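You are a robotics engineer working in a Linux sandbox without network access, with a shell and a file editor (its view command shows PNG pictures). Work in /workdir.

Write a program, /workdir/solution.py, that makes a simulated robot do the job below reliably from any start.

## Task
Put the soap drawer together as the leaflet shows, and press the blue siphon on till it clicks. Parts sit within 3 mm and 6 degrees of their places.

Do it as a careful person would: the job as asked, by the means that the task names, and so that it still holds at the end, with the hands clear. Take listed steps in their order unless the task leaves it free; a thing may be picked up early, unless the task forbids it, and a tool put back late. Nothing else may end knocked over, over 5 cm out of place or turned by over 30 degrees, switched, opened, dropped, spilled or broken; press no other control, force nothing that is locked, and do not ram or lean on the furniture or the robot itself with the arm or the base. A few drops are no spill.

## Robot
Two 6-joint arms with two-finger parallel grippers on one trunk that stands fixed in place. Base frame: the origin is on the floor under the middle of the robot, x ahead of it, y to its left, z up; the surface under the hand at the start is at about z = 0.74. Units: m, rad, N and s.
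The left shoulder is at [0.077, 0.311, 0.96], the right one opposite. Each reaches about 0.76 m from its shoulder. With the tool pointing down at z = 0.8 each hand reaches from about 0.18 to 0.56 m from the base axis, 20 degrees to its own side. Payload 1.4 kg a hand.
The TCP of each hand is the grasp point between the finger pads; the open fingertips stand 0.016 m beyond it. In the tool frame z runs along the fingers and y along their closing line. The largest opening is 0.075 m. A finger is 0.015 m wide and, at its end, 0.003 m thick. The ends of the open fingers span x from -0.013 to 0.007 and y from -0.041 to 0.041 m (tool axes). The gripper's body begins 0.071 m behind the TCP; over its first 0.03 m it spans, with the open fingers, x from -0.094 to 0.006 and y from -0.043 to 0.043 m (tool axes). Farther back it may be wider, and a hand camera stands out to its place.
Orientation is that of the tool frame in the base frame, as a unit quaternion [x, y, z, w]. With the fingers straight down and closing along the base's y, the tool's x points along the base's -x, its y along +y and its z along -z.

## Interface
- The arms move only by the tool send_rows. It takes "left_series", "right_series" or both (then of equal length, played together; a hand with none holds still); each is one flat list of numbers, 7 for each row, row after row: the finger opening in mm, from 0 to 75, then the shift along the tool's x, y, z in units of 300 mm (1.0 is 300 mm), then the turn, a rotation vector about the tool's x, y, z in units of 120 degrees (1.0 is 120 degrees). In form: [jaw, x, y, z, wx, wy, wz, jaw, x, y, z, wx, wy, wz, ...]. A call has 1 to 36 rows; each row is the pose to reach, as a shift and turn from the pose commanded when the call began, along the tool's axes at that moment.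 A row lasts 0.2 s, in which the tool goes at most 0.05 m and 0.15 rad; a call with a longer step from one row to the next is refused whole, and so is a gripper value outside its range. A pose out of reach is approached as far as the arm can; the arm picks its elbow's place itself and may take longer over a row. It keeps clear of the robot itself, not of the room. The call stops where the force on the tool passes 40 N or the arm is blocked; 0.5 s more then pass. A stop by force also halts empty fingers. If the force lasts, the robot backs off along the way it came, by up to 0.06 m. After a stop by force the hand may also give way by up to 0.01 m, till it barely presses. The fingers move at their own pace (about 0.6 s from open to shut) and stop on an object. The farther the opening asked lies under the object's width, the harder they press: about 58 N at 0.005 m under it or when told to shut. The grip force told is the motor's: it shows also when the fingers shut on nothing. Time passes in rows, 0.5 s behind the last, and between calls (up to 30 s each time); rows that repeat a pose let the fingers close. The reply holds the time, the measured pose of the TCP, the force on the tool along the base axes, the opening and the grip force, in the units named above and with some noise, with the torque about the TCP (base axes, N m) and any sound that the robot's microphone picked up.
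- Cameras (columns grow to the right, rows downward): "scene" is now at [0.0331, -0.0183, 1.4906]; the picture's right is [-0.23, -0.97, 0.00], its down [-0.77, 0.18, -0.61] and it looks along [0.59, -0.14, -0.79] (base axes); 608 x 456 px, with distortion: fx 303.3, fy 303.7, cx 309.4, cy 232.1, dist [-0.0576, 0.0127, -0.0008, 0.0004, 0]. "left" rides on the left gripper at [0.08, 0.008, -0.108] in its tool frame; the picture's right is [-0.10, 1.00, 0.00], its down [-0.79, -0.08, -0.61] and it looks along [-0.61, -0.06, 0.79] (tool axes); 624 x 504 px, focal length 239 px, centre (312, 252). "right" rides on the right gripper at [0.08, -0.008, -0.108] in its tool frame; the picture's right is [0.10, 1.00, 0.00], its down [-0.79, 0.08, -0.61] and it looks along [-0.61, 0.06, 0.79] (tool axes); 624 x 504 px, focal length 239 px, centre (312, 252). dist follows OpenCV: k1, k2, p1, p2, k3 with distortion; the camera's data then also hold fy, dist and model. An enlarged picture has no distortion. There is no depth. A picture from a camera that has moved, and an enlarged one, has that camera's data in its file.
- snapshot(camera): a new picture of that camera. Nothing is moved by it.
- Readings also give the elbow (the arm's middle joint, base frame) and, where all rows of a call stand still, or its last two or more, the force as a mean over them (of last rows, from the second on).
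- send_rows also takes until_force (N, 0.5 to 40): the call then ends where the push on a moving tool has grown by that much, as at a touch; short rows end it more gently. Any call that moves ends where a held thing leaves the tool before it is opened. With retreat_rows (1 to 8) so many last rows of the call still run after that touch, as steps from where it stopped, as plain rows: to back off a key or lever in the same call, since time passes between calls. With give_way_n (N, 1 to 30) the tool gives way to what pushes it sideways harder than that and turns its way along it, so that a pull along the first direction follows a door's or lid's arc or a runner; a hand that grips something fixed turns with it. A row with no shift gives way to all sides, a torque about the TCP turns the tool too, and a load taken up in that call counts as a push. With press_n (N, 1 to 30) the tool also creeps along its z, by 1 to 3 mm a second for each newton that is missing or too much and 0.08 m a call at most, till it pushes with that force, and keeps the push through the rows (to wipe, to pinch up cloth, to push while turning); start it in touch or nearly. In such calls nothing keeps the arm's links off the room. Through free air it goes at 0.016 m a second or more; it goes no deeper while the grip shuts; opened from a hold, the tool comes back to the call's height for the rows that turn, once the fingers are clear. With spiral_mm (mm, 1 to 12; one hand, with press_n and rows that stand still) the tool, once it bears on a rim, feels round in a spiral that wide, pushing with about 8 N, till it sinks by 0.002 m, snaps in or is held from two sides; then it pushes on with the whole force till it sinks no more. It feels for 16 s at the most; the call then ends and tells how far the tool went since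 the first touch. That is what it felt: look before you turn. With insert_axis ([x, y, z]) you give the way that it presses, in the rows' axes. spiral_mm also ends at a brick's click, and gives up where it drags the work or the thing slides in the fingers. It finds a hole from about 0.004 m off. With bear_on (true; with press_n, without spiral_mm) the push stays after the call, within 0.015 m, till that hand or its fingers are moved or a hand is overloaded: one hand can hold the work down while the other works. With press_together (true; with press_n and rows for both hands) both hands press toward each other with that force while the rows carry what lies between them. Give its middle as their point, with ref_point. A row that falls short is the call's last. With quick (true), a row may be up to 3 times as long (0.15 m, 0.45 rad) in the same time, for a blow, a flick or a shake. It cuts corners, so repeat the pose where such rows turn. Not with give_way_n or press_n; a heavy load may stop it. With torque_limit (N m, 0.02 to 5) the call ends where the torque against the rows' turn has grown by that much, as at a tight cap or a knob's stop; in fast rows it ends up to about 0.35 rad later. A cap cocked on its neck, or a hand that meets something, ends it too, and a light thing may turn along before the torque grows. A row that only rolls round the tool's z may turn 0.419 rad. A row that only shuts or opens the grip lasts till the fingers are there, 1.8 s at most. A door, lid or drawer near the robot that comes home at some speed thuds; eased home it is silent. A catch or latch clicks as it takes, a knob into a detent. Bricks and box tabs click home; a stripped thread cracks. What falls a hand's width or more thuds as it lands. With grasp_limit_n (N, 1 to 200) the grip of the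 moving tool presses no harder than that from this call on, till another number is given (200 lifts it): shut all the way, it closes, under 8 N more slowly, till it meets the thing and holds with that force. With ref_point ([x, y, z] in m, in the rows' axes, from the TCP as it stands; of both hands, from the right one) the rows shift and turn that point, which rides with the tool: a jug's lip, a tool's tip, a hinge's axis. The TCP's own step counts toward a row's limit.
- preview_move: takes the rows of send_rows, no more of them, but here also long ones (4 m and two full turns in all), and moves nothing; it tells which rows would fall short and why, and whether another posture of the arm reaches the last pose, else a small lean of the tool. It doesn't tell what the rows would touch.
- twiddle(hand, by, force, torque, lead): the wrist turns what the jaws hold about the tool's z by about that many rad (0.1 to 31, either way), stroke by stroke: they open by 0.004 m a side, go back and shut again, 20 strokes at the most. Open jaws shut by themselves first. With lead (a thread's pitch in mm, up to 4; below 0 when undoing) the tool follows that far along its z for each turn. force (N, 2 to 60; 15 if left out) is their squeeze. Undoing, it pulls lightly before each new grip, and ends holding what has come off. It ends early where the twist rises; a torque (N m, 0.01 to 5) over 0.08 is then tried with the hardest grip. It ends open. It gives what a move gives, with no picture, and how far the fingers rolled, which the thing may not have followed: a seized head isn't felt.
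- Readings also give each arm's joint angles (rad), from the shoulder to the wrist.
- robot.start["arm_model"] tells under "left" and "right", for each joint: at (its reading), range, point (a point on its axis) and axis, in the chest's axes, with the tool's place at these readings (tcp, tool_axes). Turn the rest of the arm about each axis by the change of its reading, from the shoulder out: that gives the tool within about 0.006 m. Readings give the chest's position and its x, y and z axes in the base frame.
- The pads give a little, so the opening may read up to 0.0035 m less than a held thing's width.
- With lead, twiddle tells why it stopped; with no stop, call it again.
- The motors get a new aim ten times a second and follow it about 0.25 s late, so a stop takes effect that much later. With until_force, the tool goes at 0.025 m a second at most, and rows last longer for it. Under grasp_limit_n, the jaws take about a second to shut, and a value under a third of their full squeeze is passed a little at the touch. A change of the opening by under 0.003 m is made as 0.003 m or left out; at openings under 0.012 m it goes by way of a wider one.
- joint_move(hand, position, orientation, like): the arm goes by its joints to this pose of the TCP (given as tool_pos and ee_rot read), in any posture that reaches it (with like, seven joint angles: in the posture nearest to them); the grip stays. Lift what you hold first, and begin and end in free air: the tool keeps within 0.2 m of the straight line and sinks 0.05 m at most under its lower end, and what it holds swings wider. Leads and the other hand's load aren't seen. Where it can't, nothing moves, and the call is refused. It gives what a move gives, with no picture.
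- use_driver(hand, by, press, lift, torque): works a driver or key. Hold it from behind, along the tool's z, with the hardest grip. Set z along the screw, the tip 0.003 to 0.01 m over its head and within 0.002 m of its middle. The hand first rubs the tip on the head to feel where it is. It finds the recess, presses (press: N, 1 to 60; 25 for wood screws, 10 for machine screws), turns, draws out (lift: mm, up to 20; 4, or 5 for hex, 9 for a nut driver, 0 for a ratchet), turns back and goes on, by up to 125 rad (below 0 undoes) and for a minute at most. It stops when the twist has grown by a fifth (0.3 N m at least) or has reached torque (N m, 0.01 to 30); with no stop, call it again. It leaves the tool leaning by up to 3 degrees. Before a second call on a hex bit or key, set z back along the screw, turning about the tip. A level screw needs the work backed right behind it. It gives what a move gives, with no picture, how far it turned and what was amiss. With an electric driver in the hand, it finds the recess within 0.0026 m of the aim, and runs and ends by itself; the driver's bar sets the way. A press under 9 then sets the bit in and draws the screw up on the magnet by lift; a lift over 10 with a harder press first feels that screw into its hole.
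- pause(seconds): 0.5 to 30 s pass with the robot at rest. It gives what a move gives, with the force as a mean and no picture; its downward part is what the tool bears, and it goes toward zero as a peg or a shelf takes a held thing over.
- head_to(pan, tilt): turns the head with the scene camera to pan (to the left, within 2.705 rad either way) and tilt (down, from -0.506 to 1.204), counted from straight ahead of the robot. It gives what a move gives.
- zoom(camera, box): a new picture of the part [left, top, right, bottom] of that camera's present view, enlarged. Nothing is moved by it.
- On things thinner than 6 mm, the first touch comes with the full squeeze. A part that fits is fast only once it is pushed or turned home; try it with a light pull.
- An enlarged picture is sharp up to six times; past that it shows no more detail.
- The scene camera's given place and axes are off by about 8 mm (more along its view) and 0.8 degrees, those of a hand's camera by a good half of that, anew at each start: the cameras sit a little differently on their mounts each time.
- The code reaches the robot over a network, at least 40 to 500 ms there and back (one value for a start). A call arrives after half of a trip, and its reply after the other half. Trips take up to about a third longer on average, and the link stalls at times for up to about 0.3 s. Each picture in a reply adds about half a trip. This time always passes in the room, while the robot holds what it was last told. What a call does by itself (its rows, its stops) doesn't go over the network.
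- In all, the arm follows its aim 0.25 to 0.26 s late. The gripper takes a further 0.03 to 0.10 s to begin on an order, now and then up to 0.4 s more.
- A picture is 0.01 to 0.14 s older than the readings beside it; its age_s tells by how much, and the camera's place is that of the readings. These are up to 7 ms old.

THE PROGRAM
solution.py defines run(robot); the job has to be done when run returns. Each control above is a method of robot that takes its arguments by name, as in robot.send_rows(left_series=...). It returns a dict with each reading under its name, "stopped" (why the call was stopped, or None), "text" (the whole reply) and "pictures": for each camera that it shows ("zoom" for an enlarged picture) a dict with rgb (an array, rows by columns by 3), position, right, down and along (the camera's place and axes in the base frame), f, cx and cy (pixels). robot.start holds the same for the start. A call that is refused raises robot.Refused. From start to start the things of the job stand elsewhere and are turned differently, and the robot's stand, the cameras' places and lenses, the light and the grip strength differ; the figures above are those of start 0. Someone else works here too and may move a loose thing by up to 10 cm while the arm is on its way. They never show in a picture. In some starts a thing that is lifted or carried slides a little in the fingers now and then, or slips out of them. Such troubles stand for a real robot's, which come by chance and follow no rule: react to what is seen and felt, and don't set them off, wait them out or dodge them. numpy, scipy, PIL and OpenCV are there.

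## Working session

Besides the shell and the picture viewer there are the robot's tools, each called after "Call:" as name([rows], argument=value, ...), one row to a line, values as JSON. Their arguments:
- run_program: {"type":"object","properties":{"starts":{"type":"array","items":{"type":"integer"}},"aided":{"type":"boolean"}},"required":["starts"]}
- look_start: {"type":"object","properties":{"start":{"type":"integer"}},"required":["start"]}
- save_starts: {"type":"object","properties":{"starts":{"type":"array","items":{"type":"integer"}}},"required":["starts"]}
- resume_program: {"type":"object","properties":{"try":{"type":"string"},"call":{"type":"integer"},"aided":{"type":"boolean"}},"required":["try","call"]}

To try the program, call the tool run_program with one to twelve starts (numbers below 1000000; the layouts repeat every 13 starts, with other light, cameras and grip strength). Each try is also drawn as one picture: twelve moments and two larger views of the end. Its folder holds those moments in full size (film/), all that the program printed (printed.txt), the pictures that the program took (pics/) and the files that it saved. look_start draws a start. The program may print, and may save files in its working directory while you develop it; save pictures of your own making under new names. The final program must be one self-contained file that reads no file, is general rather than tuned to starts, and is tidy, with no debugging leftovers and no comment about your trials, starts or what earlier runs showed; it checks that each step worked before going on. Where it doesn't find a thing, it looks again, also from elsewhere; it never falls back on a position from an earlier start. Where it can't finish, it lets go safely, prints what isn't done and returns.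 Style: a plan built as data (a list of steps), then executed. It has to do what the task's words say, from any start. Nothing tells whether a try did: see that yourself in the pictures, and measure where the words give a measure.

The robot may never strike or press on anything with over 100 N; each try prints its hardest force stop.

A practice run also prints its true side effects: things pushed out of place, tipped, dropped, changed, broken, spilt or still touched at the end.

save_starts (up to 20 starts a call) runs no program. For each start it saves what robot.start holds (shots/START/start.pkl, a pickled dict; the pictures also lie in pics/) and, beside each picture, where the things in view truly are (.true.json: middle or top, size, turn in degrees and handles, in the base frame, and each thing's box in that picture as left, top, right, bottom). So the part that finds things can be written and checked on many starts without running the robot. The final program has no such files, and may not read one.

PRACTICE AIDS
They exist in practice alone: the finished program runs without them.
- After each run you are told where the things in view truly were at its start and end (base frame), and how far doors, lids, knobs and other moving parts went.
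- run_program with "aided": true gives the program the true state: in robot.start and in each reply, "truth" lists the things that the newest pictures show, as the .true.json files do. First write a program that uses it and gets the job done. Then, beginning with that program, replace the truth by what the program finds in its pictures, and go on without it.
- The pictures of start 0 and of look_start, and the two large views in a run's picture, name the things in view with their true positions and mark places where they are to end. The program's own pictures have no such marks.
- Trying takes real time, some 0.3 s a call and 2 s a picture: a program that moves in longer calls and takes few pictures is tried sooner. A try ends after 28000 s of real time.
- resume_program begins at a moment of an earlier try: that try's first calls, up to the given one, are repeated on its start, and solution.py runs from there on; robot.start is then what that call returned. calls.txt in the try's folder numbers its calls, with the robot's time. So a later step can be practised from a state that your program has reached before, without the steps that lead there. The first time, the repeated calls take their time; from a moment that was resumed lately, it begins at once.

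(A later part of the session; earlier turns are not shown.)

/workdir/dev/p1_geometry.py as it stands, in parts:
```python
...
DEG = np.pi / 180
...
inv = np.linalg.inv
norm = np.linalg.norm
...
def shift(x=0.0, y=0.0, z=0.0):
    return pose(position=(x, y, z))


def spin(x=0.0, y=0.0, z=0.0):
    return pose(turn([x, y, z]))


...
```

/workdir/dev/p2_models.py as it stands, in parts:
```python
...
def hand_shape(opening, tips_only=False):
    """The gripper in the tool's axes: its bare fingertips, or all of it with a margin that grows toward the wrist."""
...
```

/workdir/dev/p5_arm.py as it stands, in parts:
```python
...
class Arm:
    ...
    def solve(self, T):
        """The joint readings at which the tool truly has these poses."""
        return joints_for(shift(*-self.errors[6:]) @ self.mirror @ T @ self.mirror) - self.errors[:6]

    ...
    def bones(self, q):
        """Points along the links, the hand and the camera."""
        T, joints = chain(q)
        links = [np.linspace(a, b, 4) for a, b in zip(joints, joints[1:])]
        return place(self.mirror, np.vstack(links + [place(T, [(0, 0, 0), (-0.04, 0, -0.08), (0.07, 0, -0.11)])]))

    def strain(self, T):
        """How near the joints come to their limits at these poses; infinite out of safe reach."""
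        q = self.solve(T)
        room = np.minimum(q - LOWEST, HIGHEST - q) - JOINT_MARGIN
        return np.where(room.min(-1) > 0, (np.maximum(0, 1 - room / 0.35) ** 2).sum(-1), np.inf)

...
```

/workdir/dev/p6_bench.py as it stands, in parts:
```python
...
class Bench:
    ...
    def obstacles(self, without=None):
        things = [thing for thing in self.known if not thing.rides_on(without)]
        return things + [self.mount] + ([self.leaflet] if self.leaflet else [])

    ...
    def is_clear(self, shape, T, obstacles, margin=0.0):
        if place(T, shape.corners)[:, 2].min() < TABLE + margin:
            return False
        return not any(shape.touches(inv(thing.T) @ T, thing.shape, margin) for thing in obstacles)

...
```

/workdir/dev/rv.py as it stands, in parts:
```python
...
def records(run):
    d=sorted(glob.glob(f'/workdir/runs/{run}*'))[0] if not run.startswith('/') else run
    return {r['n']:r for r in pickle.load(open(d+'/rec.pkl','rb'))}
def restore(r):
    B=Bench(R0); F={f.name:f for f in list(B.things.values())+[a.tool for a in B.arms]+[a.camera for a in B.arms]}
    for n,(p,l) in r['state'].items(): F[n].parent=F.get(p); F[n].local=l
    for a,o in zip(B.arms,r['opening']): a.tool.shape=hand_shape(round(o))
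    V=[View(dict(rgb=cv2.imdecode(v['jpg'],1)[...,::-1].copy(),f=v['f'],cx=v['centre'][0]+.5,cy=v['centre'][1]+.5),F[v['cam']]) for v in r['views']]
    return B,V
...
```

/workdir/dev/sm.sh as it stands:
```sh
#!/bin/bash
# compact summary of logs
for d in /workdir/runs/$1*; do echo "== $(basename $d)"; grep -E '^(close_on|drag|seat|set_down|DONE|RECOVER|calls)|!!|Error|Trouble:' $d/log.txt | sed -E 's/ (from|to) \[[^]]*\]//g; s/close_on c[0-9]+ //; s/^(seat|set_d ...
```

```bash
cd /workdir; dev/sm.sh 021
```

```text
== 021_start2
drag c32 t29 tray/left:0>0 w3;t29 tray/left:0>0 w3;RECOVER the fingers shut to 6.0 mm on the tray;t65 gauge/right:10>10 w3;seat@64;DONE gauge [1. 0.3];t132 divider/right:30>29 w3;seat@113;DONE divider [1.2 0.3];drag c143 t193 tray/left:0>0 w3;t193 tray/left:0>0 w3;t248 siphon/right:45>45 w18 SWIVEL;set_down@181;RECOVER the siphon is not where it was;t308 siphon/right:34>55 w18;set_down@217;RECOVER no clear way for the right arm;<run_path>.Trouble: no clear way for the right arm;<run_path>.Trouble: still holding;calls 217 real 331 cpu 59;
== 021_start3
t13 gauge/right:20>20 w3;seat@37;DONE gauge [0.9 0.6];t81 divider/right:20>19 w3;seat@88;DONE divider [0.8 0.5];t146 siphon/right:44>45 w18;set_down@130;t197 siphon/right:0>0 w18;seat@162; !! 175 t242 heard: snap;DONE siphon [0.7 0.2];t252 cover/left:0>0 w6;seat@207;DONE cover [1.4 0.3];t323 front/left:9>9 w14; !! 257 t354 (left hand): the held thing left the tool;RECOVER it slipped out of the left hand;<run_path>.Trouble: the front is nowhere to be seen;calls 313 real 430 cpu 87;
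```

```bash
cd /workdir; sed -n '/^seat c207/,/RECOVER/p' runs/021_start3/log.txt | grep -v -e table -e 'jaw[2-9][0-9]' | cut -c1-170; echo; sed -n '/^drag c32/,/RECOVER/p;/close_on c1[6-9][0-9].*SWIV/,/Traceback/p' runs/021_start2/log.txt | grep -v -e table| cut -c1-170; cd dev; python - <<'EOF'
from rv import *
import re
for run,pat in (('021_start2','let_go'),):
    print([l[:12] for l in open(glob.glob(f'../runs/{run}/log.txt')[0]) if l.startswith('  look')][-14:])
EOF
```

```text
seat c207 t283 
  look#57 c211 l tool[-3.9 0.9 -1.1 -0.1 0.5 -0.1] tr0.85/835 ga0.77/117 di0.45/71 co0.90/645 si0.33/104 slid[0.0 -0.1 0.1 -0.1 0.2 -0.0] seat[-3.5 3.8 55.3 -0.0 0.7 -0.4
  look#58 c214 l tool[-0.2 0.2 0.4 -0.1 0.1 0.1] tr0.84/545 co0.87/534 si0.47/75 slid[-0.0 -0.0 -0.0 -0.1 -0.1 0.0] seat[0.1 -0.1 36.4 -0.1 -0.2 0.3]
  look#59 c217 l tool[0.4 -0.1 0.1 0.1 -0.0 -0.0] tr0.81/551 co0.86/533 slid[-0.0 0.0 -0.0 -0.0 -0.1 0.0] seat[-0.6 -0.4 33.5 0.0 -0.2 0.2]
   send c218 l n5 jaw5.1 read-cmd[0.2 0.1 0.8 -0.3 -0.1 -0.1] F[ 0.4 -0.2  0.7]
  look#60 c220 l tool[-0.0 0.1 -0.3 -0.0 0.1 0.0] tr0.80/542 di0.49/103 co0.81/522 slid[-0.1 -0.0 0.1 0.0 -0.0 0.0] seat[0.1 -0.1 20.5 -0.3 -0.1 -0.1]
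  look#61 c223 l tool[-0.0 -0.1 0.1 0.1 -0.1 0.0] tr0.83/578 co0.75/520 slid[-0.1 0.1 -0.1 0.0 -0.1 -0.0] seat[0.2 -0.5 13.9 0.1 -0.5 -0.0]
   send c224 l n5 jaw5.1 read-cmd[-0.2 -0.2 0.7 -0.0 0.1 -0.0] F[-2.   2.9  2. ]
  look#62 c226 l tool[0.2 0.0 0.3 -0.1 -0.1 -0.0] tr0.83/577 co0.73/201 si0.30/43 slid[0.0 -0.1 0.0 -0.1 -0.2 0.1] seat[0.1 -0.5 1.5 -0.1 -0.2 -0.1] LOST siphon
   send c227 l n3 jaw5.1 read-cmd[-0.1 -0.6 4.5 0.2 0.1 -0.1] F[-2.9  2.7  8.1]
  look#63 c229 l tool[0.2 0.0 0.8 -0.1 -0.1 0.0] tr0.83/576 co0.73/192 si0.36/42 slid[-0.0 -0.0 -0.1 -0.1 -0.4 -0.0] seat[0.2 -0.7 1.3 0.1 -0.4 -0.1] LOST siphon
let_go c229 t312 
  look#64 c233 l tool[-0.1 -0.3 -2.2 0.0 0.1 -0.1] tr0.84/640 di0.49/146 co0.66/295 si0.49/167
DONE cover [1.4 0.3]
STEP front
  look#67 c248 r tool[-0.1 -1.7 1.0 -0.0 -0.4 -0.1] tr0.76/640 di0.42/102 co0.83/175
close_on c248 t323 front/left lean 9>9 w14 from [535. 304. 740.] to [261. -31. 740.]
  look#68 c251 l tool[0.2 -3.2 2.6 0.2 -0.4 0.0] tr0.75/176 bl0.48/146 fr0.71/459
  look#69 c253 l tool[0.1 0.0 -0.3 0.2 -0.0 0.0] fr0.85/223
  look#70 c255 l tool[0.0 0.0 -0.2 0.0 0.0 -0.0] fr0.82/232
   send c256 l n2 jaw13.1 read-cmd[-0.4 -0.4 -0.6 -0.0 0.1 0.2] F[-0.1 -0.1  2.4]
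   !! 257 t354 stopped in row 4 (left hand): the held thing left the tool
RECOVER it slipped out of the left hand

drag c32 t29 tray/left lean 0>0 w3 from [467. -23. 740.] to [405.   0. 740.]
  look#3 c33 r tool[0.0 0.0 0.1 0.0 0.1 0.0] tr0.93/320 co0.93/118
close_on c33 t29 tray/left lean 0>0 w3 from [467. -23. 740.] to [405.   0. 740.]
  look#4 c36 l tool[5.1 -1.7 3.3 0.4 -0.3 0.1] tr0.91/640 bl0.59/259 co0.93/189
  look#5 c38 l tool[-0.2 -0.3 -0.1 -0.0 0.0 -0.1] tr0.89/320
  look#6 c40 l tool[0.1 -0.1 0.3 -0.1 0.0 -0.1] tr0.88/265
   send c41 l n2 jaw6.0 read-cmd[-0.5 0.2 -1.7 -0.0 0.1 -0.5] F[ 1.8 -0.4  0.4]
RECOVER the fingers shut to 6.0 mm on the tray
close_on c171 t248 siphon/right lean 45>45 w18 SWIVEL from [ 608. -185.  749.] to [ 308. -196.  749.]
  look#42 c174 r tool[-1.1 -2.4 0.2 -0.7 0.7 0.1] tr0.79/224 si0.83/387
  look#43 c176 r tool[-0.1 0.1 -0.3 -0.0 0.1 0.0] si0.78/320
  look#44 c178 r tool[-0.2 -0.0 -0.6 0.1 -0.2 0.1] fr0.21/20 si0.79/320
   send c179 r n2 jaw16.8 read-cmd[1.5 1.1 1.5 0.2 -0.3 0.2] F[-0.6 -0.1  2.6]
  look#45 c181 r tool[0.5 -0.1 0.3 0.2 -0.1 -0.2] fr0.91/46 si0.83/299 slid[1.5 -1.0 -1.2 -1.1 0.9 -1.1]
set_down c181 t276 
  look#46 c186 r tool[0.3 0.5 2.1 0.3 -0.2 -0.3] bl0.75/352 si0.80/407 slid[-0.2 0.2 0.4 0.2 -0.0 0.2]
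  look#47 c189 r tool[0.5 1.0 0.4 -0.0 -0.1 0.2] bl0.69/242 si0.85/352 slid[-0.2 0.1 0.4 0.1 -0.1 0.1]
   send c190 r n2 jaw16.8 read-cmd[0.8 -0.9 2.1 -0.3 -0.4 0.1] F[-1.6  1.7  9.4]
let_go c190 t292 
   send c191 r n2 jaw32.0 read-cmd[0.6 -1.0 0.9 -0.1 -0.5 0.1] F[ 0.  -0.1  1.7]
  look#48 c193 r tool[-0.0 0.0 0.2 0.0 0.0 -0.0] si0.11/319 LOST siphon
RECOVER the siphon is not where it was
   send c194 r n2 jaw45.6 read-cmd[0.3 0.1 -0.6 -0.0 -0.1 0.1] F[ 0.5  0.5 -1.5]
  look#50 c206 l tool[2.6 0.7 -0.0 0.2 -0.1 -0.2] tr0.78/640 bl0.73/339 di0.39/69 co0.91/146
close_on c206 t308 siphon/right lean 34>55 w18 from [ 311. -196.  749.] to [280. 135. 740.]
  look#51 c210 r tool[1.0 0.9 1.0 -0.1 -0.7 0.3] tr0.89/114 si0.96/335
  look#52 c212 r tool[0.0 0.0 0.2 -0.0 -0.0 -0.0] si0.97/287
  look#53 c214 r tool[0.0 -0.0 0.1 -0.1 -0.0 0.0] si0.97/293
   send c215 r n2 jaw16.8 read-cmd[0.4 0.7 0.1 -0.1 -0.1 0.1] F[ 0.3 -0.6  1.4]
  look#54 c217 r tool[0.0 0.0 0.0 0.0 0.0 0.0] si0.87/252 slid[0.3 -0.2 0.2 -0.0 0.4 0.0]
set_down c217 t337 
RECOVER no clear way for the right arm
Traceback (most recent call last):
['  look#39 c1', '  look#41 c1', '  look#42 c1', '  look#43 c1', '  look#44 c1', '  look#45 c1', '  look#46 c1', '  look#47 c1', '  look#48 c1', '  look#50 c2', '  look#51 c2', '  look#52 c2', '  look#53 c2', '  look#54 c2']
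```

View /workdir/runs/021_start3/film.png

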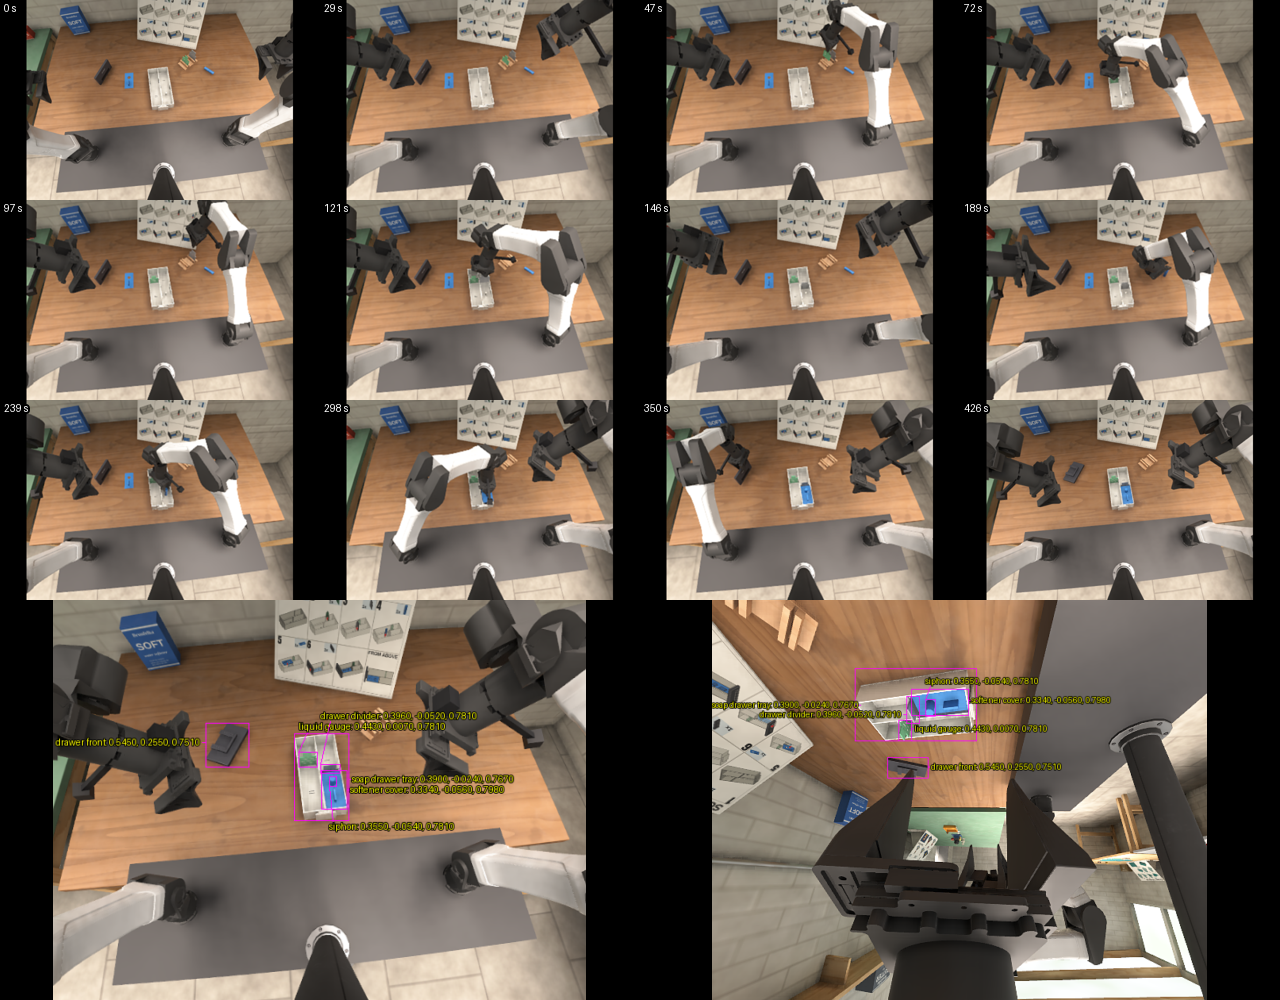

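```bash
cd /workdir/dev; cat > t17.py <<'EOF'
from rv import *
R=records('021_start2'); r=R[54]; B,V=restore(r)
for a,T in zip(B.arms,r['read']): a.reply=dict(a.reply); a.reply[a.side+'_ee_rot']=Rotation.from_matrix(T[:3,:3]).as_quat(); a.reply[a.side+'_tool_pos']=T[:3,3]
print([a.tool.T[:3,3] for a in B.arms],[a.camera.T[:3,3] for a in B.arms],B.tray.T[:3,3],B.things['cover'].middle)
si=B.things['siphon']; arm=B.arms[1]
for y in range(0,360,15):
    T=shift(.28,.135,.77)@spin(z=y*DEG)@inv(si.local)
    if arm.strain(T)<9: print(y,T[:3,3],arm.solve(T).round(2),norm(arm.bones(arm.solve(T))[:,None]-B.arms[0].bones(B.arms[0].angles),axis=2).min().round(3),[b.name for b in B.obstacles(arm.tool) if not B.is_clear(hand_shape(17),T,[b],.016)])
print(arm.angles)
EOF
python t17.py; python rv.py 021_start3 69 70 -raw -g .5 -c 2 -s .8; ls ../runs/021_start3/pics | tail -30 | head -3
```

```text
[array([0.2372, 0.2958, 0.9858]), array([ 0.3396, -0.2436,  0.8166])] [array([0.2085, 0.4214, 1.0209]), array([ 0.3315, -0.2429,  0.9524])] [0.406  0.0014 0.74  ] [0.5051 0.1898 0.7519]
0 [0.269  0.1353 0.8254] [1.36 0.77 1.56 0.5  2.53 1.19] 0.188 ["robot's mount"]
15 [0.2693 0.1324 0.8254] [1.33 0.63 1.86 0.01 2.39 0.79] 0.201 ["robot's mount"]
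30 [0.2703 0.1297 0.8254] [ 1.28  0.55  2.06 -0.31  2.18  0.48] 0.213 ["robot's mount"]
45 [0.272  0.1274 0.8254] [ 1.21  0.51  2.18 -0.49  1.92  0.24] 0.223 ["robot's mount"]
60 [0.2742 0.1256 0.8254] [ 1.12  0.49  2.22 -0.56  1.63  0.04] 0.232 ["robot's mount"]
75 [0.2769 0.1244 0.8254] [ 1.03  0.5   2.21 -0.53  1.34 -0.15] 0.238 ['tray']
90 [0.2797 0.124  0.8254] [ 0.95  0.53  2.12 -0.4   1.07 -0.37] 0.242 ['tray']
105 [0.2826 0.1243 0.8254] [ 0.89  0.59  1.96 -0.14  0.83 -0.64] 0.243 ['tray', 'gauge']
120 [0.2853 0.1253 0.8254] [ 0.86  0.7   1.71  0.27  0.66 -1.01] 0.241 ['tray', 'gauge', 'divider']
135 [0.2876 0.127  0.8254] [ 0.84  0.89  1.33  0.84  0.58 -1.47] 0.236 ['tray', 'gauge', 'divider']
345 [0.2694 0.1381 0.8254] [1.36 1.01 1.1  1.12 2.56 1.67] 0.157 ["robot's mount"]
[-0.1606  0.7222  1.7926  1.0786  1.0903  0.7694]
334_zoom.json
334_zoom.png
335_zoom.json
```

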